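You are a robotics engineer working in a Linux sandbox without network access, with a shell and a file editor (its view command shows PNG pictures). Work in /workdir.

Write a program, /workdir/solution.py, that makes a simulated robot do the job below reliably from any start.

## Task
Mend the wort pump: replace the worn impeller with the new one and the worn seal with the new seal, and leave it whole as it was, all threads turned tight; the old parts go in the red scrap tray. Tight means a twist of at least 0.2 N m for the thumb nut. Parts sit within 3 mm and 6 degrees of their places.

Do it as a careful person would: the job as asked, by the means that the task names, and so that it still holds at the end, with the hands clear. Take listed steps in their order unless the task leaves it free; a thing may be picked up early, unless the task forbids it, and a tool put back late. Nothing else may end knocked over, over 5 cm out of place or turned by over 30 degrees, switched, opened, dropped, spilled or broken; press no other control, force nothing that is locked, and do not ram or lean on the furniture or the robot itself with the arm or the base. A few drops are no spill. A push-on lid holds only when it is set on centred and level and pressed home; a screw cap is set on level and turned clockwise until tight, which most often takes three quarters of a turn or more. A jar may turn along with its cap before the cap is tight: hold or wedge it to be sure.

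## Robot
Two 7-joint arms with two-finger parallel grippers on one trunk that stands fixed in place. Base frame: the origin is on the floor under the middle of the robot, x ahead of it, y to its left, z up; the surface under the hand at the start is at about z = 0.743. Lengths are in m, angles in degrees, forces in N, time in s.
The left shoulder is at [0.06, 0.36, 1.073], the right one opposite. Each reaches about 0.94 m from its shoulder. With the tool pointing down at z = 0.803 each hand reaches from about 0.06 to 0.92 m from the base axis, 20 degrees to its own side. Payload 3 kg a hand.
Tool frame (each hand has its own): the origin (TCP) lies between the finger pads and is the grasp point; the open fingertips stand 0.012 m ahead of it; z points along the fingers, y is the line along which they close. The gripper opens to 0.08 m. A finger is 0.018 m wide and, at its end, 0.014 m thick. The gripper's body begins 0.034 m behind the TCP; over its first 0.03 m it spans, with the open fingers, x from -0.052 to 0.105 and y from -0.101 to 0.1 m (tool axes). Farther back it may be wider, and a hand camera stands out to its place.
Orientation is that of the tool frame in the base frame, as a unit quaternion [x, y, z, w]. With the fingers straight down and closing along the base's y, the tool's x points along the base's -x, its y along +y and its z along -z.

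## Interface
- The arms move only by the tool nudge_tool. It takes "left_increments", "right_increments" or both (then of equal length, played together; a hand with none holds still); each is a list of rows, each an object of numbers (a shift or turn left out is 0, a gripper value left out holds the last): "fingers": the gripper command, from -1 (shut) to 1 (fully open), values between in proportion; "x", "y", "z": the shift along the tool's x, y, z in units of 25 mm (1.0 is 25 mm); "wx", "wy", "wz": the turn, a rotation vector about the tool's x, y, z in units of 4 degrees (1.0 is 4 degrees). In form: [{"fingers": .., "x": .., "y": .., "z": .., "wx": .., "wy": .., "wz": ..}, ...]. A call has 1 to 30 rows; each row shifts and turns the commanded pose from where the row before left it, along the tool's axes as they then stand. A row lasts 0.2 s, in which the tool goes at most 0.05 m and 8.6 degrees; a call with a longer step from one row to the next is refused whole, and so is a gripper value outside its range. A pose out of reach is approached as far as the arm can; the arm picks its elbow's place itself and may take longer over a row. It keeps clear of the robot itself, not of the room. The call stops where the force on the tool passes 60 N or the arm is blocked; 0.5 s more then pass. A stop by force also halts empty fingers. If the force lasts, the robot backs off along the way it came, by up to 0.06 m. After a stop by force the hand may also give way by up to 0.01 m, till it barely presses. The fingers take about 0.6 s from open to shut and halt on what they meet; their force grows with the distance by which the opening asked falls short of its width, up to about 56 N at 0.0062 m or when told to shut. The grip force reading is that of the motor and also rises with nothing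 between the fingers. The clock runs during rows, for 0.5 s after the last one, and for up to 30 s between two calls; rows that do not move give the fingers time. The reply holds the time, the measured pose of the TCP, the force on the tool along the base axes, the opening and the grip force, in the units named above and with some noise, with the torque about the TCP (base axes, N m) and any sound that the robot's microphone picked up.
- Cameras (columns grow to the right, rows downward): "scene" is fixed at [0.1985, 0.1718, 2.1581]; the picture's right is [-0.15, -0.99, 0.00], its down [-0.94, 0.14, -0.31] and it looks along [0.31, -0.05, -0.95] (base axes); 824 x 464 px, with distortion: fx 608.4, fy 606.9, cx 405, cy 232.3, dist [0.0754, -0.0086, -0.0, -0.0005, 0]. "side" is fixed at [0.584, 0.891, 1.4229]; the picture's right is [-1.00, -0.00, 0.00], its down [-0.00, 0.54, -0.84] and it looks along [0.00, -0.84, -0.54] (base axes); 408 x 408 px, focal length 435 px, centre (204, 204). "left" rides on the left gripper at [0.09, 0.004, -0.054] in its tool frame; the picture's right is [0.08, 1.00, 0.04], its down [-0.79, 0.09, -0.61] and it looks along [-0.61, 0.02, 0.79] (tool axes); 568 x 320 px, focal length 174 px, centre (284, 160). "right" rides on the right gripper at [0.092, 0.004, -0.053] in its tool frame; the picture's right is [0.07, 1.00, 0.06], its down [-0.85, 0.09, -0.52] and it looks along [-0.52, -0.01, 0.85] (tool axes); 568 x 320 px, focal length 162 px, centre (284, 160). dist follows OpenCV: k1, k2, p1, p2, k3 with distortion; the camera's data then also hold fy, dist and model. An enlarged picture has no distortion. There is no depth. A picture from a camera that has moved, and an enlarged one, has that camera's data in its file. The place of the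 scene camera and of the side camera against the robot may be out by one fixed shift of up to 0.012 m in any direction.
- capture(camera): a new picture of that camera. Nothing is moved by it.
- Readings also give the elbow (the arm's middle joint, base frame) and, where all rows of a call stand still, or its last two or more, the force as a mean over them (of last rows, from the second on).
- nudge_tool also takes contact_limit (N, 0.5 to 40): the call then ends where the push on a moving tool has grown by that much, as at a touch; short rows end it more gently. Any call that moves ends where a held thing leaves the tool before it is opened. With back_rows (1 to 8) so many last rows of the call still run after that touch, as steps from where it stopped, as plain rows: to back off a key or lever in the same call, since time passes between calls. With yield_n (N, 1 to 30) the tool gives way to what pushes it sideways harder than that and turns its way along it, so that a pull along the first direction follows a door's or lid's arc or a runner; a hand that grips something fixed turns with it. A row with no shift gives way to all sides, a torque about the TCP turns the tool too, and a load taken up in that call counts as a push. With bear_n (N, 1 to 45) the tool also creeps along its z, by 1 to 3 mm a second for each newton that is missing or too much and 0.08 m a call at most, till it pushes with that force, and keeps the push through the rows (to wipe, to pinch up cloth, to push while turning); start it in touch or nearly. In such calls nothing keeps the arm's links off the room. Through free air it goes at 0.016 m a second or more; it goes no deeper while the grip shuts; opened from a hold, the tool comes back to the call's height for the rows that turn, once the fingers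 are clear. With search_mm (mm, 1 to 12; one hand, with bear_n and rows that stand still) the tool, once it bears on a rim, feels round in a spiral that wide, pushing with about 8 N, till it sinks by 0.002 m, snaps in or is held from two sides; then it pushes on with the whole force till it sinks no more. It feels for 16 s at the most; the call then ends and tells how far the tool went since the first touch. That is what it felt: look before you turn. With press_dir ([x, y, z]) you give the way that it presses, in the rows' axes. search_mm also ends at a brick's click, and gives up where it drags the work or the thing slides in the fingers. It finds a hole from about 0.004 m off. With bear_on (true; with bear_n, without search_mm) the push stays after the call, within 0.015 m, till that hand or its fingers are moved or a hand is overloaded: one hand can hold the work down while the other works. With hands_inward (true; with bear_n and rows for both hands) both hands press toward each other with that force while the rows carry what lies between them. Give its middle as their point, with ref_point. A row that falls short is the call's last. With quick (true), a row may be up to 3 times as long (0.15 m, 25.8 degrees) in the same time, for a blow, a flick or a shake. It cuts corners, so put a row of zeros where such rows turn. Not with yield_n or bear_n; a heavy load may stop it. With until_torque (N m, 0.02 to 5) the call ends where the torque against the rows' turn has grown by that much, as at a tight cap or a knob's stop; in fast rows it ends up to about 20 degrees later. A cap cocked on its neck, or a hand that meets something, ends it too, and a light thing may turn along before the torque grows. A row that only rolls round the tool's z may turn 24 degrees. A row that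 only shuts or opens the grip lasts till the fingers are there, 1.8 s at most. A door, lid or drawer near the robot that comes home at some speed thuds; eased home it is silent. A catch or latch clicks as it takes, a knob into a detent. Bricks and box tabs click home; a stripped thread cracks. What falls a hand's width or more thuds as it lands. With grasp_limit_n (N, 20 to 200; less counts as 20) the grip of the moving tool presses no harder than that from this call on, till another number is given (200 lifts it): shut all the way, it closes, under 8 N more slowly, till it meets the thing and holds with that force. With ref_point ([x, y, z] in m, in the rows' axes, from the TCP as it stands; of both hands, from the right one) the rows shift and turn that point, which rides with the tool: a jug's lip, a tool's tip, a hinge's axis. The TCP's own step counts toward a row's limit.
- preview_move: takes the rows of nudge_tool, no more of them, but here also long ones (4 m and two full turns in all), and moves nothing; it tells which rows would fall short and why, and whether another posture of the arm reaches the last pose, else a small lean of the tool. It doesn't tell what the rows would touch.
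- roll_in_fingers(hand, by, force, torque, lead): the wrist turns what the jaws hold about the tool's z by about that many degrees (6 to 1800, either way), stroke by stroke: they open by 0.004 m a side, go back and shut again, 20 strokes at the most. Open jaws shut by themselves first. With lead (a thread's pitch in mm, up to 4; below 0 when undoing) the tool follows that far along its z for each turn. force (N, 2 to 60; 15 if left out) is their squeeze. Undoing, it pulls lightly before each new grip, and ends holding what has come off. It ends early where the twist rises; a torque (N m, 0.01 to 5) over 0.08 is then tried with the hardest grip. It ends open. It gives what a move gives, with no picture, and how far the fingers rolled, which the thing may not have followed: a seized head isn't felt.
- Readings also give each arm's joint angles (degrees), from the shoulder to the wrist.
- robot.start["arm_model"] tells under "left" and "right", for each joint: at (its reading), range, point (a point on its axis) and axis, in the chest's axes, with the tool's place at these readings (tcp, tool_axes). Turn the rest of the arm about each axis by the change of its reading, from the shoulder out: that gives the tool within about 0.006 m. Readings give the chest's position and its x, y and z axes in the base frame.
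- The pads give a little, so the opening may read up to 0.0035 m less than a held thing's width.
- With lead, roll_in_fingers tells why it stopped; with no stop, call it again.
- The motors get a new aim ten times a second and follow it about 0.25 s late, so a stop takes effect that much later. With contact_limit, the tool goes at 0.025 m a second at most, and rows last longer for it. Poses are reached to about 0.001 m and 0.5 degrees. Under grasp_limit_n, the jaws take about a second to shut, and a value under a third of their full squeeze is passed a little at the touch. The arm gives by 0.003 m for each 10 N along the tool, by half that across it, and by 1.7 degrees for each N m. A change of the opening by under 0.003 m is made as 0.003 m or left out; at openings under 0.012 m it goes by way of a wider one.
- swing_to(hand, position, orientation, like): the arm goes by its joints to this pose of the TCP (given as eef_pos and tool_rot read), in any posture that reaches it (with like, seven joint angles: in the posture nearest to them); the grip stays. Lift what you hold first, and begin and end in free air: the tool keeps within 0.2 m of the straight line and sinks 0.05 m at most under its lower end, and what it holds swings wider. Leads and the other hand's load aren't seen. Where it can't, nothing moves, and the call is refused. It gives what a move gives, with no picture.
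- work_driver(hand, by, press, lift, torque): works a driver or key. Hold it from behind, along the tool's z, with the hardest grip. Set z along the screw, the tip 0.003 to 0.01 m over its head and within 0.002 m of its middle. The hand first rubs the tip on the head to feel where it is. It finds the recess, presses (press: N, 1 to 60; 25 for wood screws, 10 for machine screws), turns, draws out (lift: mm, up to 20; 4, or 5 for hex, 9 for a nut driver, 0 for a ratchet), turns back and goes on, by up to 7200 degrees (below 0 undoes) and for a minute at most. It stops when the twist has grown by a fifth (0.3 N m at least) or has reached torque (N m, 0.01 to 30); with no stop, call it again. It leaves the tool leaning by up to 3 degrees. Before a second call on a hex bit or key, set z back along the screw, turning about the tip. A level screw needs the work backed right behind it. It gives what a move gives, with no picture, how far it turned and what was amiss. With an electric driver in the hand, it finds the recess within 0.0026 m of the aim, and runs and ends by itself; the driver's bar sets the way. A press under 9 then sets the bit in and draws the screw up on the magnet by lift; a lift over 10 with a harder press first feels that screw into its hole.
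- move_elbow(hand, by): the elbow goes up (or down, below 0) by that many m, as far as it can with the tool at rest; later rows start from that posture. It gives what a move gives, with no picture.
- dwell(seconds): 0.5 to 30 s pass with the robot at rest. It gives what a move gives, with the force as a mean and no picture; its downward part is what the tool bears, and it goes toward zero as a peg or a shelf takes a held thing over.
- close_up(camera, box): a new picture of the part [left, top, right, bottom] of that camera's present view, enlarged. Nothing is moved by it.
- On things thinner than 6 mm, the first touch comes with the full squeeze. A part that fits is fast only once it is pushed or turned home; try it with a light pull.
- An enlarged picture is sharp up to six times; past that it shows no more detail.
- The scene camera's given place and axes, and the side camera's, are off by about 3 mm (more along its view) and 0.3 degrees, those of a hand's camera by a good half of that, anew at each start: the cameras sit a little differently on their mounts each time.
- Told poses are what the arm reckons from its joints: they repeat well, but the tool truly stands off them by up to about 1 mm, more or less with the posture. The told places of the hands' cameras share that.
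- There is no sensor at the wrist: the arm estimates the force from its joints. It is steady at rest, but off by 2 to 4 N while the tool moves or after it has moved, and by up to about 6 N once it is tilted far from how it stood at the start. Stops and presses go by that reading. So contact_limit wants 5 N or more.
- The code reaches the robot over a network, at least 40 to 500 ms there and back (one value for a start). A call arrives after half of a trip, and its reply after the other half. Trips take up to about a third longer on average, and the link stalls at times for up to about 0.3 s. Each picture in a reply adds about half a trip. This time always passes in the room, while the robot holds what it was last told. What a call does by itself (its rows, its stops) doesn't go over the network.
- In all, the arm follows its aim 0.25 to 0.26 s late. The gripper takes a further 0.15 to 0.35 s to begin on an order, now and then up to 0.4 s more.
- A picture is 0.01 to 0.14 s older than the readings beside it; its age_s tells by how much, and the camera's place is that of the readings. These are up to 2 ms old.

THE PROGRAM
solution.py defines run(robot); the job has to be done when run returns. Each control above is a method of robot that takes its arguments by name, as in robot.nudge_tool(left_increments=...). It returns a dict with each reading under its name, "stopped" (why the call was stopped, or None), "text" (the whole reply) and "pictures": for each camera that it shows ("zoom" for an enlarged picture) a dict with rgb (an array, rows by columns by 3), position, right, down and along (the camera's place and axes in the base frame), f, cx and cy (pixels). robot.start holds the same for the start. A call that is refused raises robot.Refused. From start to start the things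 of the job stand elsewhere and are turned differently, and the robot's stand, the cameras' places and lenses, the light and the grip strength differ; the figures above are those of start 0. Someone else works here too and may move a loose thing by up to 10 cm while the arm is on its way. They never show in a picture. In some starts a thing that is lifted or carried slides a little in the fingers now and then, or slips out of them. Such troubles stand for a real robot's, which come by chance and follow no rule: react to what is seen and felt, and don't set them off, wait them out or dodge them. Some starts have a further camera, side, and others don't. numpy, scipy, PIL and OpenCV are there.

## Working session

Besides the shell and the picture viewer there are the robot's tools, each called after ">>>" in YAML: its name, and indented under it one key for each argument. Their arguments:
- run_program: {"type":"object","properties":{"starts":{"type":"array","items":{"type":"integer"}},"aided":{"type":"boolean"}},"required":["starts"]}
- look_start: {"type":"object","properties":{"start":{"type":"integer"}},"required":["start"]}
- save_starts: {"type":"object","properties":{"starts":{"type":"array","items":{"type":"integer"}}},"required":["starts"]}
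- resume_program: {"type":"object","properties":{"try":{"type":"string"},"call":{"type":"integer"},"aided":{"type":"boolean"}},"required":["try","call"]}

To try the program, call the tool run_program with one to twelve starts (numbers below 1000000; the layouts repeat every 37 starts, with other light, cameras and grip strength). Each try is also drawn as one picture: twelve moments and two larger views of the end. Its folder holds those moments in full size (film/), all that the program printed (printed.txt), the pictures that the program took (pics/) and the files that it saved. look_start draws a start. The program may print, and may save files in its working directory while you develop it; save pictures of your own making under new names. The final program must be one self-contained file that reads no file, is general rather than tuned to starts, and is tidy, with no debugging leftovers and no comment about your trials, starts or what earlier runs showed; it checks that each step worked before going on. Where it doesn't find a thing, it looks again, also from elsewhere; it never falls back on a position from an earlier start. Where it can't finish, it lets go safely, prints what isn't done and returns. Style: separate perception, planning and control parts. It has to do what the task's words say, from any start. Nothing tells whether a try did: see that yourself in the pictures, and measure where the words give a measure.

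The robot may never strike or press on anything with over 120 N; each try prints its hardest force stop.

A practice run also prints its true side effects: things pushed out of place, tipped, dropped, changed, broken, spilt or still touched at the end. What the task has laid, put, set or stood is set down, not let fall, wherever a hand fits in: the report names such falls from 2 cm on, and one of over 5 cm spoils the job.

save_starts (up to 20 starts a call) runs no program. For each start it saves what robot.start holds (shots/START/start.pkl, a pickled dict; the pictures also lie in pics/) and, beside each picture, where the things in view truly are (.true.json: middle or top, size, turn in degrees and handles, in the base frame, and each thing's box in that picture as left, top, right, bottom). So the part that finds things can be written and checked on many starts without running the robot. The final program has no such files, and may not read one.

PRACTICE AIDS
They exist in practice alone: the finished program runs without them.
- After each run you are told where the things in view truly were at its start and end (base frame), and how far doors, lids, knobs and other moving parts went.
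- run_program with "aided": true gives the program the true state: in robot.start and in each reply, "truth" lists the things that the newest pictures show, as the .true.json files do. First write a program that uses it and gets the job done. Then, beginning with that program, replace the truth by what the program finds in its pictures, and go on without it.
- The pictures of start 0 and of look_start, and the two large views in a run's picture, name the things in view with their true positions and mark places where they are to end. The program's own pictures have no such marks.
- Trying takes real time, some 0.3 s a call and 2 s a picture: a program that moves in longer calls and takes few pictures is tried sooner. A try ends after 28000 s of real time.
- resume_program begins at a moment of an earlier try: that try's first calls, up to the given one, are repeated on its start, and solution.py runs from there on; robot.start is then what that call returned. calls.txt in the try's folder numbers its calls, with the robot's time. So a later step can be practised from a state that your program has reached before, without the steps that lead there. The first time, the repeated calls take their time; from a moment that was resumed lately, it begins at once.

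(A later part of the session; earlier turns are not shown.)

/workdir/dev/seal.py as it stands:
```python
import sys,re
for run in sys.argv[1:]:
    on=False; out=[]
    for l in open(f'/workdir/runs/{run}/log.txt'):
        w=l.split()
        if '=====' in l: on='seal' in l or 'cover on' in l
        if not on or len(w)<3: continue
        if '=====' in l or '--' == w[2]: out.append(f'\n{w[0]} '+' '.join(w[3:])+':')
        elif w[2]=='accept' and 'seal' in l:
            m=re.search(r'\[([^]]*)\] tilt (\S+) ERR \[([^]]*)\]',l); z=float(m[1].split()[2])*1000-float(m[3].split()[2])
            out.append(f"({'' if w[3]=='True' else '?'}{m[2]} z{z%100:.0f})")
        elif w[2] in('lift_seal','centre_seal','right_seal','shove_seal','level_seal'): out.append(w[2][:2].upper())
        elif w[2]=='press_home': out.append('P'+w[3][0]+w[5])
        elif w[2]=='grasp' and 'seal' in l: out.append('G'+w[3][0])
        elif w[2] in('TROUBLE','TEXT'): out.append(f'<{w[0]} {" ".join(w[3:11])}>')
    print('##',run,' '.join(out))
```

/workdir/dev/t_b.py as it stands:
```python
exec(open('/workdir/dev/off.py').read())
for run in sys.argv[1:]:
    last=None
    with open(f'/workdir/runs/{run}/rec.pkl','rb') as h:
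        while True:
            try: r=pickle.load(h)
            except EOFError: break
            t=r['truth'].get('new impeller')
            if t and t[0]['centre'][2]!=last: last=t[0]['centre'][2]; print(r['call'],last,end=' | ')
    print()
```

```bash
cd /workdir && python3 dev/seal.py $(ls runs | grep ^078); python3 dev/t_b.py $(ls runs | grep ^078)
```

```text
## 078_start58 
290 scrap the worn seal: LI (22/22 z68) SH (19/20 z68) GT (0/0 z37) (0/0 z37) GT (0/0 z41) 
432 fit the new seal: (0/0 z53) GT (11/11 z72) (5/4 z68) PT-0.1 PT-0.1 (1/0 z62) 
484 put the cover on: 
484 again 0: LI (13/13 z68) (11/11 z69) (2/1 z70) PT0.0 PT0.0 (1/0 z62) 
545 again 1: LI (13/13 z69) (3/3 z68) PT-0.2 PT0.0 (1/0 z62) 
590 again 2: LI (16/16 z76) PT-0.2 PF7.0 CE (13/13 z68) (3/2 z68) PT-0.1 PT-0.2 (1/0 z62) 
654 again 3: LI (12/12 z70) (1/0 z69) PT-0.3 PT-0.2 (1/0 z62) 
696 again 4: LI (7/7 z71) PT-0.1 PF7.8 CE (4/4 z69) PT0.1 PT-0.2 (1/0 z62) 
747 again 5: LI (12/12 z69) (3/3 z68) PT-0.1 PT-0.2 (1/0 z62)
## 078_start62 
263 scrap the worn seal: LI (23/22 z2) GT (0/0 z52) (0/0 z52) GT <308 the worn seal slipped out of the fingers> (0/0 z52) 
316 scrap the worn seal: (0/0 z52) GT (0/0 z56) 
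379 fit the new seal: (0/0 z69) GT (4/3 z3) PF6.1 CE (1/0 z2) PT-0.2 PT0.1 (1/0 z95) 
432 put the cover on: 
432 again 0: LI (13/12 z2) (1/1 z4) PF8.7 CE (1/0 z4) PT0.0 PT0.4 (1/1 z96) 
496 again 1: LI (14/14 z2) (6/7 z4) (1/2 z5) PF5.1 CE (1/1 z100) PT-0.1 PT-0.3 (1/0 z95) 
579 again 2: LI (14/13 z2) (2/2 z4) PF7.0 CE (2/0 z4) PF7.2 CE (1/0 z3) PT-0.3 PT0.0 (2/0 z95) 
658 again 3: LI (14/13 z2) (1/0 z4) PF8.7 CE (1/0 z4) PT-0.6 PT-0.4 (1/0 z95) 
723 again 4: LI (15/14 z3) (2/2 z4) PF6.2 CE (0/0 z2) PT-0.1 PT-0.1 (1/0 z95) 
784 again 5: LI (12/12 z2) (2/3 z5) PF8.6 CE (1/1 z4) PF8.6 CE (1/1 z4) PF8.2 CE (0/1 z4) PT-0.3 PT-0.1 (1/0 z95)
## 078_start63 
291 scrap the worn seal: LI (21/21 z75) SH (19/20 z74) GT (0/0 z36) (0/0 z36) GT (0/0 z40) 
376 fit the new seal: (0/0 z51) GT (6/6 z76) (3/2 z75) PT-0.1 PT-0.1 (2/0 z69) 
426 put the cover on: 
426 again 0: LI (12/13 z76) (2/2 z76) PT-0.3 PT-0.3 (2/0 z69) 
467 again 1: LI (4/5 z76) PT0.1 PT-0.1 (2/0 z69) 
496 again 2: LI (3/3 z77) PT0.0 PT-0.2 (11/12 z75) (12/12 z75) (3/1 z76) PT0.0 PT-0.2 (2/0 z69) 
572 again 3: LI (14/13 z76) (3/3 z76) PT-0.1 PT0.1 (2/0 z68) 
621 again 4: LI (10/9 z77) (5/5 z76) PT-0.1 PT-0.2 (2/0 z69) 
673 again 5: LI (4/4 z78) PT-0.2 PF7.7 CE (2/2 z73) PT-0.1 PT-0.2 (1/0 z69)
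## 078_start65 
251 scrap the worn seal: LI (21/21 z85) SH (20/20 z84) GT (0/0 z52) 
315 fit the new seal: (0/0 z65) GT (4/5 z86) PT-0.2 PT0.0 (1/0 z79) 
353 put the cover on: 
353 again 0: LI (10/10 z85) (1/0 z86) PT-0.2 PT-0.1 (1/0 z79) 
398 again 1: LI (8/8 z87) (1/0 z86) PT-0.1 PT-0.3 (2/0 z79) 
439 again 2: LI (15/14 z86) (5/5 z87) PF8.0 CE (1/1 z85) PT-0.3 PT-0.1 (2/0 z79) 
500 again 3: LI (4/4 z87) PT0.0 PT-0.3 (2/0 z79) 
530 again 4: LI (13/12 z85) (3/3 z86) PT-0.2 PT-0.1 (1/0 z79) 
573 again 5: LI (12/12 z85) (1/1 z86) PT-0.4 PT-0.5 (2/0 z79)
6 0.755 | 368 0.754 | 376 0.755 | 382 0.815 | 389 0.754 | 395 0.753 | 399 0.815 | 406 0.755 | 416 0.931 | 436 0.861 | 526 0.862 | 569 0.861 | 600 0.862 | 620 0.861 | 706 0.862 | 
6 0.773 | 348 0.832 | 355 0.773 | 365 0.964 | 383 0.894 | 
6 0.755 | 363 0.938 | 380 0.868 | 550 0.874 | 
6 0.767 | 299 0.949 | 319 0.878 | 333 0.879 | 466 0.878 | 555 0.879 | 
```

```bash
cd /workdir && cat src/6_job.py && cat dev/harness.py && cat dev/mk.sh && cat dev/ed.py
```

```text
TIGHT = 0.3         # the twist that a tight nut must bear, in N m: more than is asked, since the reading is rough
LIGHT, FIRM = 0.008, 0.027      # how far the hand lags behind its aim in a light push and in a firm one
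NUT_GRIP = 30       # the squeeze for running a nut down: the pads slip before the thread is strained, in N


class Repair:
    """The steps of the job."""

    def __init__(self, robot):
        self.hands = Handler(robot)
        self.parts = {}

    bench = property(lambda self: self.hands.bench)
    pump = property(lambda self: self.bench.pump)
    fitter = property(lambda self: self.hands.fitter)

    def steps(self):
        nuts = [f'nut {number}' for number in (1, 2, 3)]
        return ([('survey the table', self.survey)]
                + [(f'take {nut} off', self.remove_nut, nut) for nut in nuts]
                + [('take the cover off', self.remove_cover),
                   ('scrap the worn impeller', self.scrap_impeller), ('scrap the worn seal', self.scrap_seal),
                   ('fit the new impeller', self.fit_impeller), ('fit the new seal', self.fit_seal),
                   ('put the cover on', self.fit_cover)]
                + [(f'put {nut} on', self.fit_nut, nut) for nut in nuts]
                + [('tighten the nuts', self.tighten, nuts), ('draw the hands back', self.hands.rest)])

    def survey(self):
        self.hands.calibrate()
        knobs = self.hands.survey()
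        bench, pump = self.bench, self.pump
        impeller_seat, seal_seat = Seat(pump.axis(IMPELLER_Z), pump.outlet + 23), Seat(pump.axis(SEAT_Z + SEAL.height), 0.0)
        parts = [(f'nut {index + 1}', NUT, Seat(top, 0.0)) for index, top in enumerate(knobs)]
        parts += [('cover', COVER, Seat(pump.axis(COVER_Z), pump.outlet)),
                  ('worn impeller', IMPELLER, impeller_seat), ('worn seal', SEAL, seal_seat)]
        bench.parts = [Part(name, kind, pump.scale, seat, fitted=True) for name, kind, seat in parts]
        for part in (Part('new impeller', IMPELLER, pump.scale, impeller_seat), Part('new seal', SEAL, pump.scale, seal_seat)):
            self.hands.search(part)
            bench.adopt(part)
        self.parts = {part.name: part for part in bench.parts}

    # ---- Nuts

    def reach_for_nut(self, nut, undoing):
        """Plan the strokes and bring the open fingers round the knob, ready for the first."""
        strokes = plan_strokes(self.hands.reaches(self.fitter), nut.top, self.bench.posts(nut))
        arm = self.hands.arms[strokes.reach.side]
        grip = Pose(nut.top - nut.grip_depth * UP, strokes.low if undoing else strokes.high, strokes.lean)
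        self.hands.go(arm, raised(grip, 0.035), nut.grip_width + 0.008)
        arm.move(raised(grip, 0.02))
        if arm.creep(raised(grip, 0.004)):
            raise Trouble(f'the fingers did not get round {nut.name}')
        return arm, strokes

    @staticmethod
    def surround_nut(arm, nut, yaw):
        """Turn the open fingers back to this yaw and lower them round the knob."""
        if arm.aim.yaw != yaw:
            arm.roll(yaw)
        arm.move(arm.aim._replace(pos=nut.top - nut.grip_depth * UP))

    @staticmethod
    def grip_nut(arm, nut, force):
        if abs(arm.shut(force) - nut.grip_width) > 0.003:
            raise Trouble(f'{nut.name} is not between the fingers')
        nut.top = arm.centred(nut.top)

    @staticmethod
    def release_nut(arm, nut):
        """Returns the twist that the nut bore: by so much the reading falls as the fingers open."""
        nut.top, twist = arm.centred(nut.top), arm.twist
        arm.open(nut.grip_width + 0.008)
        twist -= arm.twist
        arm.fly([arm.aim._replace(pos=nut.top + 0.003 * UP)])
        return twist

    def remove_nut(self, name):
        nut, entered = self.parts[name], self.pump.axis(NUT_ENTERED_Z)[2]
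        if not nut.fitted:
            return
        arm, (_, _, low, high) = self.reach_for_nut(nut, True)
        for _ in range(int(12 * 360 / (high - low))):
            self.surround_nut(arm, nut, low)
            self.grip_nut(arm, nut, FULL_GRIP)
            rise = np.clip(entered - nut.top[2], 0, PITCH * (high - low) / 360)
            arm.roll(high, rise)
            nut.top = nut.top + rise * UP
            if arm.push(-0.004) and arm.push(-0.008):
                break
            self.release_nut(arm, nut)
        else:
            raise Trouble(f'{name} does not come off')
        nut.seat = Seat(at(nut.top, entered), 0.0)
        nut.top, nut.fitted = arm.pos + nut.grip_depth * UP, False
        arm.hold = Hold(nut, arm.pos, arm.axes)
        arm.move(raised(arm.aim, 0.025))
        self.hands.gauge(arm)
        self.hands.park(arm, [arm.reach])

    def fit_nut(self, name):
        nut = self.parts[name]
        seat = nut.seat.top
        if not nut.fitted:
            reach, lean, _, high = plan_strokes(self.hands.reaches(self.fitter), seat, self.bench.posts(nut))
            arm = self.hands.arms[reach.side]
            self.hands.bring(nut, arm, lean)
            self.hands.go(arm, raised(arm.hold.pose_for(seat, high), 0.06))
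            self.hands.gauge(arm)
            _, _, low, high = plan_strokes([reach], seat, self.bench.posts(nut), [arm.hold.lean])
            self.enter(arm, arm.hold.pose_for(seat, high), 0.003, 10)
            arm.follow([raised(arm.hold.pose_for(nut.top, yaw), -0.002 - PITCH * (high - yaw) / 360)
                        for yaw in np.arange(high, low, -8)], until_torque=1.0)
            if arm.push(-0.008):
                raise Trouble(f'{name} did not catch its thread')
            nut.top, nut.axes, nut.fitted = seat - PITCH * (high - arm.aim.yaw) / 360 * UP, np.eye(3), True
            self.release_nut(arm, nut)
        self.wind_down(nut, nut.top[2] - self.pump.axis(NUT_SEATED_Z + 0.0015)[2], NUT_GRIP)

    def wind_down(self, nut, depth, force):
        """Turn a nut clockwise as far as would sink it by this depth. Returns the twist that it bore at the end."""
        arm, (_, _, low, high) = self.reach_for_nut(nut, False)
        count, twist = int(np.ceil(360 * depth / PITCH / (high - low))), 0.0
        for _ in range(count):
            self.surround_nut(arm, nut, high)
            self.grip_nut(arm, nut, force)
            arm.roll(high - 360 * depth / PITCH / count, -depth / count)
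            nut.top = at(nut.top, max(nut.top[2] - depth / count, self.pump.axis(NUT_SEATED_Z)[2]))
            twist = self.release_nut(arm, nut)
        return twist

    def feel_gaps(self, nuts):
        """How far each nut stands above the cover, by touching their tops and the cover's."""
        tops = [part.top for part in [self.parts['cover']] + nuts]
        lean = least_lean(self.fitter.reach, tops)
        inlet, *heights = (self.hands.feel_height(self.fitter, [top], lean) for top in tops)
        for nut, height in zip(nuts, heights):
            nut.top = at(nut.top, height)
        return np.array(heights) - inlet + (COVER_Z - NUT_SEATED_Z) * self.pump.scale

    def tighten(self, names):
        """Bring the nuts to one height and go round them a little at a time, until each has twice borne the twist.

        A nut that got ahead of the others would tip the cover, and be forced back when they follow.
        """
        nuts = [self.parts[name] for name in names]
        gaps, proofs = self.feel_gaps(nuts), np.zeros(len(nuts))
        depths = gaps - min(gaps.min(), 0.0003)
        for lap in range(2 * TRIES):
            proofs += [self.wind_down(nut, depth, NUT_GRIP + 4 * lap) > TIGHT for nut, depth in zip(nuts, depths)]
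            if proofs.min() >= 2:
                break
            depths = np.full(len(nuts), PITCH * (60 + 7 * lap) / 360)
        if proofs.min() < 2 or self.feel_gaps(nuts).max() > 0.0015:
            raise Trouble('the nuts do not get tight on the cover')

    # ---- Cover and impeller

    def enter(self, arm, home, depth, force):
        """Lower the held part toward its home pose, feeling for the way in, until it is less than depth above it."""
        self.hands.go(arm, raised(home, depth + 0.02))
        arm.touch(raised(home, -0.004))
        if arm.pos[2] > home.pos[2] + depth:
            arm.push(0.003)
        if arm.pos[2] > home.pos[2] + depth:
            arm.feel_for_hole(force, 5)
        if not home.pos[2] - 0.003 < arm.pos[2] < home.pos[2] + depth:
            raise Trouble(f'the {arm.hold.part.name} does not find its way in')

    def press_home(self, home, opening, lag):
        """Press with the fingertips until the hand lags by so much at most. Returns whether it stalls at the home pose."""
        arm = self.fitter
        self.hands.go(arm, raised(home, 0.03), opening)
        arm.touch(home)
        stalled = arm.press(home.pos[2], lag)
        arm.move(raised(home, 0.03))
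        return stalled

    def over_seat(self, part, period):
        """Carry the held part over its seat and see how it sits in the hand. Returns the hand's pose for home."""
        arm, (top, yaw) = self.fitter, part.seat
        poses = [arm.hold.pose_for(top, turned) for turned in arm.reach.yaws(top, period, yaw - arm.hold.turn)]
        home = best_pose(arm.reach, poses, self.bench.posts(part), opening_for(part))
        if not home:
            raise Trouble(f'the {part.name} sits badly in the hand')
        self.hands.go(arm, raised(home, 0.07))
        self.hands.gauge(arm)
        return arm.hold.pose_for(top, home.yaw + wrap(yaw - arm.hold.turn - home.yaw, period))

    def cover_grip_cost(self, pose):
        """The camera should face the cover's three lugs, and the wrist must have that turn over the pump too."""
        turn = wrap(pose.yaw - self.parts['cover'].yaw)
        over = [Pose(self.pump.foot, yaw, 0.0) for yaw in self.fitter.reach.yaws(self.pump.foot, 360, self.pump.outlet + turn)]
        return abs(turn) / 60 if over and self.fitter.reach.strain(over[0]) < 0.93 else np.inf

    def draw_off(self, part, height, cost=None):
        """Grip a part of the pump and pull it straight up. If it was in its seat, the grip tells best where that is."""
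        arm = self.hands.seize(part, self.fitter, cost=cost)
        if np.linalg.norm(part.top - part.seat.top) < 0.003:
            part.seat = Seat(part.top, part.yaw)
        if arm.move(raised(arm.aim, height), step=0.004) or arm.aim.pos[2] - arm.pos[2] > 0.003:
            raise Trouble(f'the {part.name} does not come off')
        part.fitted = False
        return arm

    def expect(self, part):
        if not self.hands.look_on_pump(part):
            part.lost = True
            raise Trouble(f'the {part.name} was not seen on the pump')

    def remove_cover(self):
        if self.parts['cover'].fitted:
            arm = self.draw_off(self.parts['cover'], 0.035, self.cover_grip_cost)
            self.hands.park(arm, [arm.reach])

    def fit_cover(self):
        arm, cover = self.fitter, self.parts['cover']
        self.hands.bring(cover, arm, cost=self.cover_grip_cost)
        self.insert(cover, self.over_seat(cover, 360), 0.005, 20, 0.012)
        self.expect(cover)
        seated = apart(cover.top, cover.seat.top) < 0.003 or self.press_top(cover, LIGHT)
        if not seated or abs(wrap(cover.yaw - cover.seat.yaw)) > 10:
            raise Trouble('the cover does not sit as it did')

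    def scrap_impeller(self):
        worn = self.parts['worn impeller']
        if worn.fitted:
            self.draw_off(worn, 0.08)
            self.parts['new impeller'].seat = worn.seat
        self.hands.scrap(worn)

    def fit_impeller(self):
        impeller = self.parts['new impeller']
        if impeller.fitted:
            arm = self.draw_off(impeller, 0.08)
            self.hands.park(arm, [arm.reach])
        self.hands.bring(impeller, self.fitter)
        self.insert(impeller, self.over_seat(impeller, 60), impeller.height - 0.002, 30, FIRM)
        if not self.press_top(impeller, FIRM):
            raise Trouble('the new impeller is not home')

    def insert(self, part, home, depth, force, lag):
        """Enter the held part, push it home and let go."""
        arm = self.fitter
        self.enter(arm, home, depth, force)
        if not arm.press(home.pos[2], lag):
            raise Trouble(f'the {part.name} does not go home')
        self.hands.let_go(arm)
        part.top, part.axes, part.fitted = part.seat.top, about_z(part.yaw), True

    def press_top(self, part, lag):
        return self.press_home(Pose(part.seat.top + FINGERTIP * UP, self.fitter.aim.yaw, 0.0), 0.012, lag)

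    # ---- Seals

    def over_spigot(self, across, height):
        """The fitter's pose with its fingertips at this height of the pump, either side of the axis in this direction."""
        reach, point = self.fitter.reach, self.pump.axis(height) + FINGERTIP * UP
        return min((Pose(point, yaw, 0.0) for yaw in reach.yaws(point, 180, across + 90)), key=reach.strain)

    def grip_rim(self, seal, way, height):
        """Shut the fingers lightly on either side of the spigot. Returns whether the seal is between them."""
        arm, grip = self.fitter, self.over_spigot(way, height)
        self.hands.go(arm, raised(grip, 0.04), 2 * seal.radius + 0.01)
        return not arm.creep(grip) and abs(arm.shut(25) - 2 * seal.radius) < 0.004

    def lift_seal(self, seal, way, height, rise, shift):
        """Take a seal by its rim at this height of the pump, lift it, shift it this way and let go."""
        arm = self.fitter
        if self.grip_rim(seal, way, height + 0.001):
            arm.move(raised(arm.aim, rise), step=0.005)
            arm.move(shifted(arm.aim, shift * heading(way)), step=0.005)
        self.hands.let_go(arm, 2 * seal.radius + 0.006)

    def shove_seal(self, seal):
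        """Push a seal that hangs on the spigot farther off centre, until there is room for a finger inside its high side.

        If it catches, the finger lifts it a little.
        """
        arm, way, off_centre = self.fitter, bearing(seal.top - self.pump.foot), apart(seal.top, self.pump.foot)
        pose = self.over_spigot(way + 90, SPIGOT_Z + 0.002)
        start, end = (shifted(pose, (offset - seal.radius - 0.009) * heading(way))
                      for offset in (off_centre - 0.003, max(0.0195 * seal.scale, off_centre + 0.003)))
        self.hands.go(arm, raised(start, 0.03), 0.0)
        if not arm.creep(start):
            if arm.creep(end, 0.003):
                arm.move(shifted(arm.aim, 0.001 * heading(way) + 0.003 * UP), step=0.001)
                arm.creep(raised(end, 0.003), 0.003)
            arm.move(shifted(arm.aim, -0.002 * heading(way)))

    def pick_seal_off(self, seal):
        """Take a seal off the pump by its wall. One that is round the spigot is first lifted on top of it, off centre."""
        arm = self.fitter
        for _ in range(2 * TRIES):
            grip = plan_perched_grip(arm.reach, seal, self.bench)
            if grip:
                pose, opening = grip
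                self.hands.go(arm, raised(pose, HOVER), opening)
< truncated lines 299-334 >
...ope)
            if plan_perched_grip(self.fitter.reach, seal, self.bench):
                self.pick_seal_off(seal)
                self.lay_seal(seal)
            elif seal.tilt > 5 and sunk + dip > 0.0035:
                self.level_seal(seal, slope, sunk, dip)
            elif not self.press_seal(seal, low, FIRM if pressed and sunk - dip > 0.001 else LIGHT):
                self.centre_seal(seal, low)
                pressed = True
            else:
                seal.top, seal.axes = seal.seat.top, np.eye(3)
                if not (self.hands.look_on_pump(seal) or lifted):
                    self.lift_seal(seal, low, FLANGE_Z, 0.008, 0.0)
                    lifted = True
                elif seal.tilt < 4:
                    return
        raise Trouble('the new seal does not go home')

    def lay_seal(self, seal):
        """Lower the seal round the impeller as far as the finger inside it can go, and let it slide down."""
        arm, impeller = self.fitter, self.parts['new impeller']
        top = impeller.top + (FINGERTIP + 0.0008 + seal.grip_depth) * UP
        poses = [arm.hold.pose_for(top, yaw) for yaw in arm.reach.yaws(top, 10)]
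        pose = best_pose(arm.reach, poses, self.pump_studs(), 0.012)
        if not pose:
            raise Trouble('the new seal sits badly in the hand')
        self.hands.go(arm, raised(pose, 0.025))
        self.hands.gauge(arm)
        pose = arm.hold.pose_for(top, pose.yaw)
        arm.move(raised(pose, 0.012))
        arm.creep(pose._replace(pos=at(pose.pos, impeller.top[2] + FINGERTIP + 0.0008)))
        self.hands.let_go(arm, 0.012)
        seal.top, seal.fitted = self.pump.axis(SPIGOT_Z), True

    def right_seal(self, seal, way, lift):
        """A seal that rides on the spigot's edge slips over it when a finger holds its low side to the spigot and lifts."""
        arm, centred = self.fitter, self.over_spigot(way, SEAT_Z + 0.001)
        start, pressed = shifted(centred, at(seal.top - self.pump.foot, 0)), shifted(centred, -0.0085 * heading(way))
        self.hands.go(arm, raised(start, 0.035), 2 * seal.radius + 0.012)
        if not arm.creep(start):
            corners = [start, pressed, raised(pressed, lift), raised(centred, lift)]
            arm.follow([pose for a, b in zip(corners, corners[1:]) for pose in line(a, b, 0.001, 8) + [b]])

    def level_seal(self, seal, way, sunk, dip):
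        """Take a cocked seal by its rim, across its slope, and set its low side on the spigot, so that it swings level."""
        arm = self.fitter
        if self.grip_rim(seal, self.pump.between_studs(way + 90), SPIGOT_Z - 0.004):
            start, aside = arm.aim, -0.0045 * heading(way)
            for share, rise in ((0, dip + 0.001), (1, dip + 0.001), (0.8, -0.002), (0.4, 0.0)):
                arm.move(shifted(start, share * aside + (sunk + rise) * UP), step=0.002)
            arm.stir(0.003, 0.0025)
        self.hands.let_go(arm, 2 * seal.radius + 0.008)

    def centre_seal(self, seal, way):
        """Take a seal that lies on top of the spigot by its rim and rub it round until it slips down."""
        if self.grip_rim(seal, way, SPIGOT_Z - 0.004):
            self.fitter.stir(0.003, 0.0025)
        self.hands.let_go(self.fitter, 2 * seal.radius + 0.008)

    def press_seal(self, seal, way, lag):
        """Press on the seal's wall in two directions. Returns whether it is home in both."""
        return all(self.press_home(self.over_spigot(across, SEAT_Z + SEAL.height), 2 * seal.radius - seal.grip_width, lag)
                   for across in (way, self.pump.between_studs(way + 90)))

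    def pump_studs(self):
        return np.column_stack([self.pump.studs(STUD_Z), np.full(3, 0.003)])


def run(robot):
    repair = Repair(robot)
    hands, steps, setbacks = repair.hands, repair.steps(), []
    while steps and len(setbacks) < TRIES and not any(isinstance(setback, Missing) for setback in setbacks):
        setback = (setbacks and attempt(hands.recover)) or attempt(*steps[0][1:])
        steps, setbacks = (steps, setbacks + [setback]) if setback else (steps[1:], [])
    if not steps:
        print('The pump is mended.')
        return
    for action in (hands.free_hands, hands.lower_loads, hands.rest) if hands.bench else ():
        attempt(action)
    print('Not done: ' + ', '.join(step[0] for step in steps) + '.')

# ---- development only
import pickle, traceback, time, copy, os, sys
np.set_printoptions(suppress=True, precision=4, linewidth=200)
_log = open('log.txt', 'w'); TRUTH = {}; FRESH = set(); CALLS = [0]; CLOCK = [0]; REP = [None]; DEPTH = [0]; AGE = {}
def log(*a):
    _log.write('%4d %4.0f ' % (CALLS[0], CLOCK[0]) + ' ' * DEPTH[0] + ' '.join(str(x) for x in a) + '\n'); _log.flush()
mm = lambda v: (np.asarray(v, float) * 1000).round(1)
def tname(part): return 'thumb nut' if part.kind == NUT else 'pump cover' if part.kind == COVER else part.name
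def tmid(t):
    c = np.array(t.get('centre', t.get('top')))
    if t['name'] == 'pump cover' and t['tilt'] < 10: c = c - 0.0063 * heading(t['yaw'])
    return c
def true_of(part):
    ts = TRUTH.get(tname(part))
    if not ts or part.top is None: return None
    return min(ts, key=lambda t: np.linalg.norm(tmid(t) - part.middle))
def vs(part):
    t = true_of(part)
    if part.top is None: return part.name + ' nowhere'
    s = f'{part.name} {part.middle.round(3)} tilt {part.tilt:.0f}'
    if t is None: return s
    dy = wrap(part.yaw - t['yaw'] - 23, 60) if part.kind == IMPELLER else wrap(part.yaw - t['yaw']) if part.kind == COVER else 0
    return s + f'/{t["tilt"]} ERR {mm(part.middle - tmid(t))}' + (f' dy {dy:.1f}' if dy else '') + ('' if tname(part) in FRESH else ' (stale)')
T0 = time.time(); CAP = [1600, 45]
INHAND = {}; SUP = ['']
def note(rep):
    tr = rep.get('truth')
    if not tr: return
    if isinstance(tr, dict): tr = tr.get('things', [])
    new = {}
    for t in tr: new.setdefault(t['name'], []).append(t)
    arms = list(REP[0].hands.arms.values()) if REP[0] else []
    for n, ts in new.items():
        if n in TRUTH and len(ts) <= len(TRUTH[n]):
            for t in ts:
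                o = min(TRUTH[n], key=lambda o: np.linalg.norm(tmid(o) - tmid(t)))
                if np.linalg.norm(tmid(o) - tmid(t)) > 0.006 and all(np.linalg.norm(a.pos - tmid(t)) > 0.05 for a in arms): log('!MOVED', n, tmid(o), '->', tmid(t), o['yaw'], t['yaw'], t.get('tilt'))
    TRUTH.update(new); FRESH.clear(); FRESH.update(new)
    for a in arms:
        if a.hold and tname(a.hold.part) in FRESH:
            t = min(TRUTH[tname(a.hold.part)], key=lambda t: np.linalg.norm(tmid(t) - a.pos)); loc = (tmid(t) - a.pos) @ a.axes
            if np.linalg.norm(loc) < 0.06:
                if a.side in INHAND and (np.linalg.norm(loc - INHAND[a.side][0]) > 0.0022 or abs(t['tilt'] - INHAND[a.side][1]) > 2): log('!SLID', t['name'], mm(INHAND[a.side][0]), mm(loc), 'tilt', INHAND[a.side][1], t['tilt']); del INHAND[a.side]
                INHAND.setdefault(a.side, (loc, t['tilt']))
        elif not a.hold: INHAND.pop(a.side, None)
def nut_yaw(p):
    ts = [t for t in TRUTH.get('thumb nut', []) if np.linalg.norm(tmid(t) - p) < 0.04]
    return 'ny=%.0f ' % ts[0]['yaw'] if ts else ''
_call = Link.call; _raw = open('raw.txt', 'w')
def call(self, name, **k):
    if CALLS[0] - (RESUME[1] if RESUME else 0) > CAP[0] or time.time() - T0 > 60 * CAP[1]: log('TROUBLE cap reached'); raise Missing('cap reached')
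    CALLS[0] += 1
    try: rep = _call(self, name, **k)
    except Refusal as e: CALLS[0] -= 1; log('REFUSED', str(e)[:120], str(k)[:100]); raise
    CLOCK[0] = self.readings['clock']; note(rep)
    side = 'left' if 'left_increments' in k else 'right'; r = self.readings
    if name == 'nudge_tool':
        rows = k[side + '_increments']
        _raw.write(f"{CALLS[0]} {side[0]} n={len(rows)} dz={sum(q.get('z', 0) for q in rows) * 25:.1f} wz={sum(q.get('wz', 0) for q in rows) * 4:.0f} f={rows[0].get('fingers', '')!s:.5} {[v for n, v in k.items() if 'incr' not in n]} p={r[side + '_eef_pos']} F={r[side + '_ft_force']} T={r[side + '_torque'][2]} w={r[side + '_width']} q={np.round(r[side + '_joint angles'])[[0, 1, 2, 6]].astype(int)} {nut_yaw(r[side + '_eef_pos'])}{(rep['stopped'] or '')[29:90]}\n"); _raw.flush()
    for l in rep.get('text', '').split('\n'):
        if 'out of reach' in l or 'passed its limit' in l or 'sound' in l.lower() or 'heard' in l.lower() or 'search_mm' in k and ('felt' in l or 'search' in l): log('TEXT', l[:250])
    return rep
Link.call = call
_cview = Camera._view
def cview(self, picture):
    v = _cview(self, picture); v.call = CALLS[0]; v.cam = self.name; return v
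Camera._view = cview
def plain(x):
    if isinstance(x, View):
        d = {k: v for k, v in x.__dict__.items() if k in ('place', 'axes', 'focal', 'centre', 'dist', 'hand', 'call', 'cam')}; d['shape'] = x.rgb.shape; return ('@View', d)
    if isinstance(x, tuple) and hasattr(x, '_fields'): return ('@' + type(x).__name__, [plain(v) for v in x])
    if isinstance(x, (Part, Pump, Bench, Hold, Reach)): return ('@' + type(x).__name__, plain(x.__dict__))
    if isinstance(x, dict): return {k: plain(v) for k, v in x.items()}
    if isinstance(x, (list, tuple)): return type(x)(plain(v) for v in x)
    return x
def record(fn):
    f = globals()[fn]
    def g(*a, **k):
        args = plain(a + tuple(k.values())); t0 = time.process_time(); out = f(*a, **k)
        with open('rec.pkl', 'ab') as h: pickle.dump(dict(fn=fn, args=args, out=plain(out), truth=copy.deepcopy(TRUTH), fresh=set(FRESH), call=CALLS[0]), h)
        if isinstance(out, list) and out and isinstance(out[0], Sighting): SUP[:] = ['sup %.2f' % out[0].support]
        return out
    globals()[fn] = g
for fn in [n for n in list(globals()) if n.startswith('find_') and n != 'find_part'] + ['measure_pump', 'map_table']: record(fn)
STALL = [0]; _press = Arm.press
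def press(self, *a):
    out = _press(self, *a); STALL[0] = self.pos[2]; return out
Arm.press = press
def trace(cls, name):
    f = getattr(cls, name)
    def g(self, *a, **k):
        part = next((x for x in a if isinstance(x, Part)), None) or next((x.hold.part for x in a if isinstance(x, Arm) and x.hold), None)
        arm = next((x for x in a if isinstance(x, Arm)), None); before = part and part.top; DEPTH[0] += 1
        try: out = f(self, *a, **k)
        finally: DEPTH[0] -= 1
        arm = out if isinstance(out, Arm) else arm
        log(name, out if isinstance(out, (bool, np.bool_)) else round(out, 4) if isinstance(out, float) else mm(out) if isinstance(out, np.ndarray) else '', f'{arm.side[0]} y{arm.aim.yaw:.0f} l{arm.aim.lean:.0f} w{arm.width * 1000:.1f}' if arm else '', vs(part) if part else '', 'mv %s' % mm(part.top - before) if name in ('accept', 'gauge') and before is not None else '', 'z %.1f' % (1000 * (STALL[0] - a[0].pos[2])) if name == 'press_home' else '', SUP[0] if name == 'gauge' else sys._getframe(1).f_code.co_name + ' %.2f' % max([s.support for s in a[1]] + [0]) if name == 'accept' else '')
        return out
    setattr(cls, name, g)
for n in ('accept', 'gauge', 'grasp', 'check_tray', 'feel_height'):
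    if hasattr(Handler, n): trace(Handler, n)
for n in ('enter', 'wind_down', 'lift_seal', 'shove_seal', 'feel_gaps', 'right_seal', 'centre_seal', 'press_home'):
    if hasattr(Repair, n): trace(Repair, n)
class Pk(pickle.Pickler):
    def persistent_id(self, o):
        if isinstance(o, Link): return 'link'
        if isinstance(o, type) and globals().get(o.__name__) is o: return 'g:' + o.__name__
        if isinstance(o, Kind): return 'g:' + next(n for n in ('NUT', 'COVER', 'IMPELLER', 'SEAL') if globals()[n] == o)
        if isinstance(o, np.ndarray) and o.ndim > 1 and o.size > 100000: return 'z:' + repr(o.shape)
def save_state(rep):
    with open('state_%d.pkl' % CALLS[0], 'wb') as h: Pk(h).dump(rep.__dict__)
def load_state(path, link):
    class Un(pickle.Unpickler):
        def persistent_load(self, i): return link if i == 'link' else globals()[i[2:]] if i[0] == 'g' else np.zeros(eval(i[2:]), np.float32)
    return Un(open(path, 'rb')).load()
_attempt = attempt
def attempt(action, *a):
    def g(*a):
        try: action(*a)
        except Trouble as t: log('TROUBLE', t); raise
        except Exception: log('CRASH', traceback.format_exc()); raise
    return _attempt(g, *a)
_steps = Repair.steps; RESUME = None; UNTIL = None; HOOK = {}
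_init = Repair.__init__
def init(self, robot):
    if not RESUME: return _init(self, robot)
    self.__dict__.update(load_state('/workdir/runs/%s/state_%d.pkl' % RESUME[:2], Link(robot))); CALLS[0] = RESUME[1]
    import glob
    for p in self.parts.values(): p.__dict__.update(zip(Kind._fields, p.scale * np.array(p.kind)))
    ov = getattr(self.hands, 'overview', None); run = '/workdir/runs/' + RESUME[0]
    if ov is None:
        with open(run + '/rec.pkl', 'rb') as h:
            rs = [pickle.load(h) for _ in range(6)]
        ov = View.__new__(View); ov.__dict__.update([r for r in rs if r['fn'] == 'map_table'][-1]['args'][0][0][1])
    if not hasattr(ov, 'file'):
        cs = [int(l.split()[0]) for l in open(run + '/calls.txt') if 'capture' in l or 'close_up' in l]
        fs = sorted([f for f in glob.glob(run + '/pics/*.png') if '/000_' not in f.split('pics')[1]], key=lambda f: int(os.path.basename(f).split('_')[0]))
        ov.file = dict(zip(cs[::-1], fs[::-1]))[ov.call]
    ov.rgb = cv2.imread(ov.file)[:, :, ::-1].astype(np.float32); self.hands.overview = ov
Repair.__init__ = init
def steps(self):
    REP[0] = self; link = self.hands.scene.link; note(link.robot.start)
    def wrap_step(title, f):
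        def g(*a):
            DEPTH[0] = 0; log('=====', title); save_state(self)
            if title in HOOK: HOOK[title](self)
            f(*a)
            if title.startswith('survey') and TRUTH:
                log('pump', self.pump.foot, round(self.pump.scale, 4), round(self.pump.outlet, 1), 'table err', mm(self.pump.foot[2] - TRUTH['new impeller'][0]['foot_top_z'][0]), 'fitter', self.fitter.side, 'clutter', len(self.bench.clutter))
                for p in self.bench.parts: log('  ', vs(p))
        return g
    out = [(t, wrap_step(t, f), *a) for t, f, *a in _steps(self)]; titles = [s[0] for s in out]
    return out[titles.index(RESUME[2]) if RESUME else 0:titles.index(UNTIL) + 1 if UNTIL else None]
Repair.steps = steps
cd /workdir; cat src/*.py dev/harness.py > solution.py; [ -n "$1" ] && printf '%s\n' "$1" >> solution.py; python3 -m py_compile solution.py; python3 -m pyflakes solution.py 2>/dev/null | head
def sub(f,a,b):
    f='/workdir/'+f; s=open(f).read(); assert s.count(a)==1,(f,a,s.count(a)); open(f,'w').write(s.replace(a,b))
def between(f,a,b,new):
    f='/workdir/'+f; s=open(f).read(); assert s.count(a)==1,(f,a,s.count(a)); i=s.index(a); j=s.index(b,i+1) if b else len(s); open(f,'w').write(s[:i]+new+s[j:])
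H,V,P,L,C,J,K='src/1_head.py','src/2a_view.py','src/2b_parts.py','src/3_plan.py','src/4_control.py','src/5_handling.py','src/6_job.py'
```

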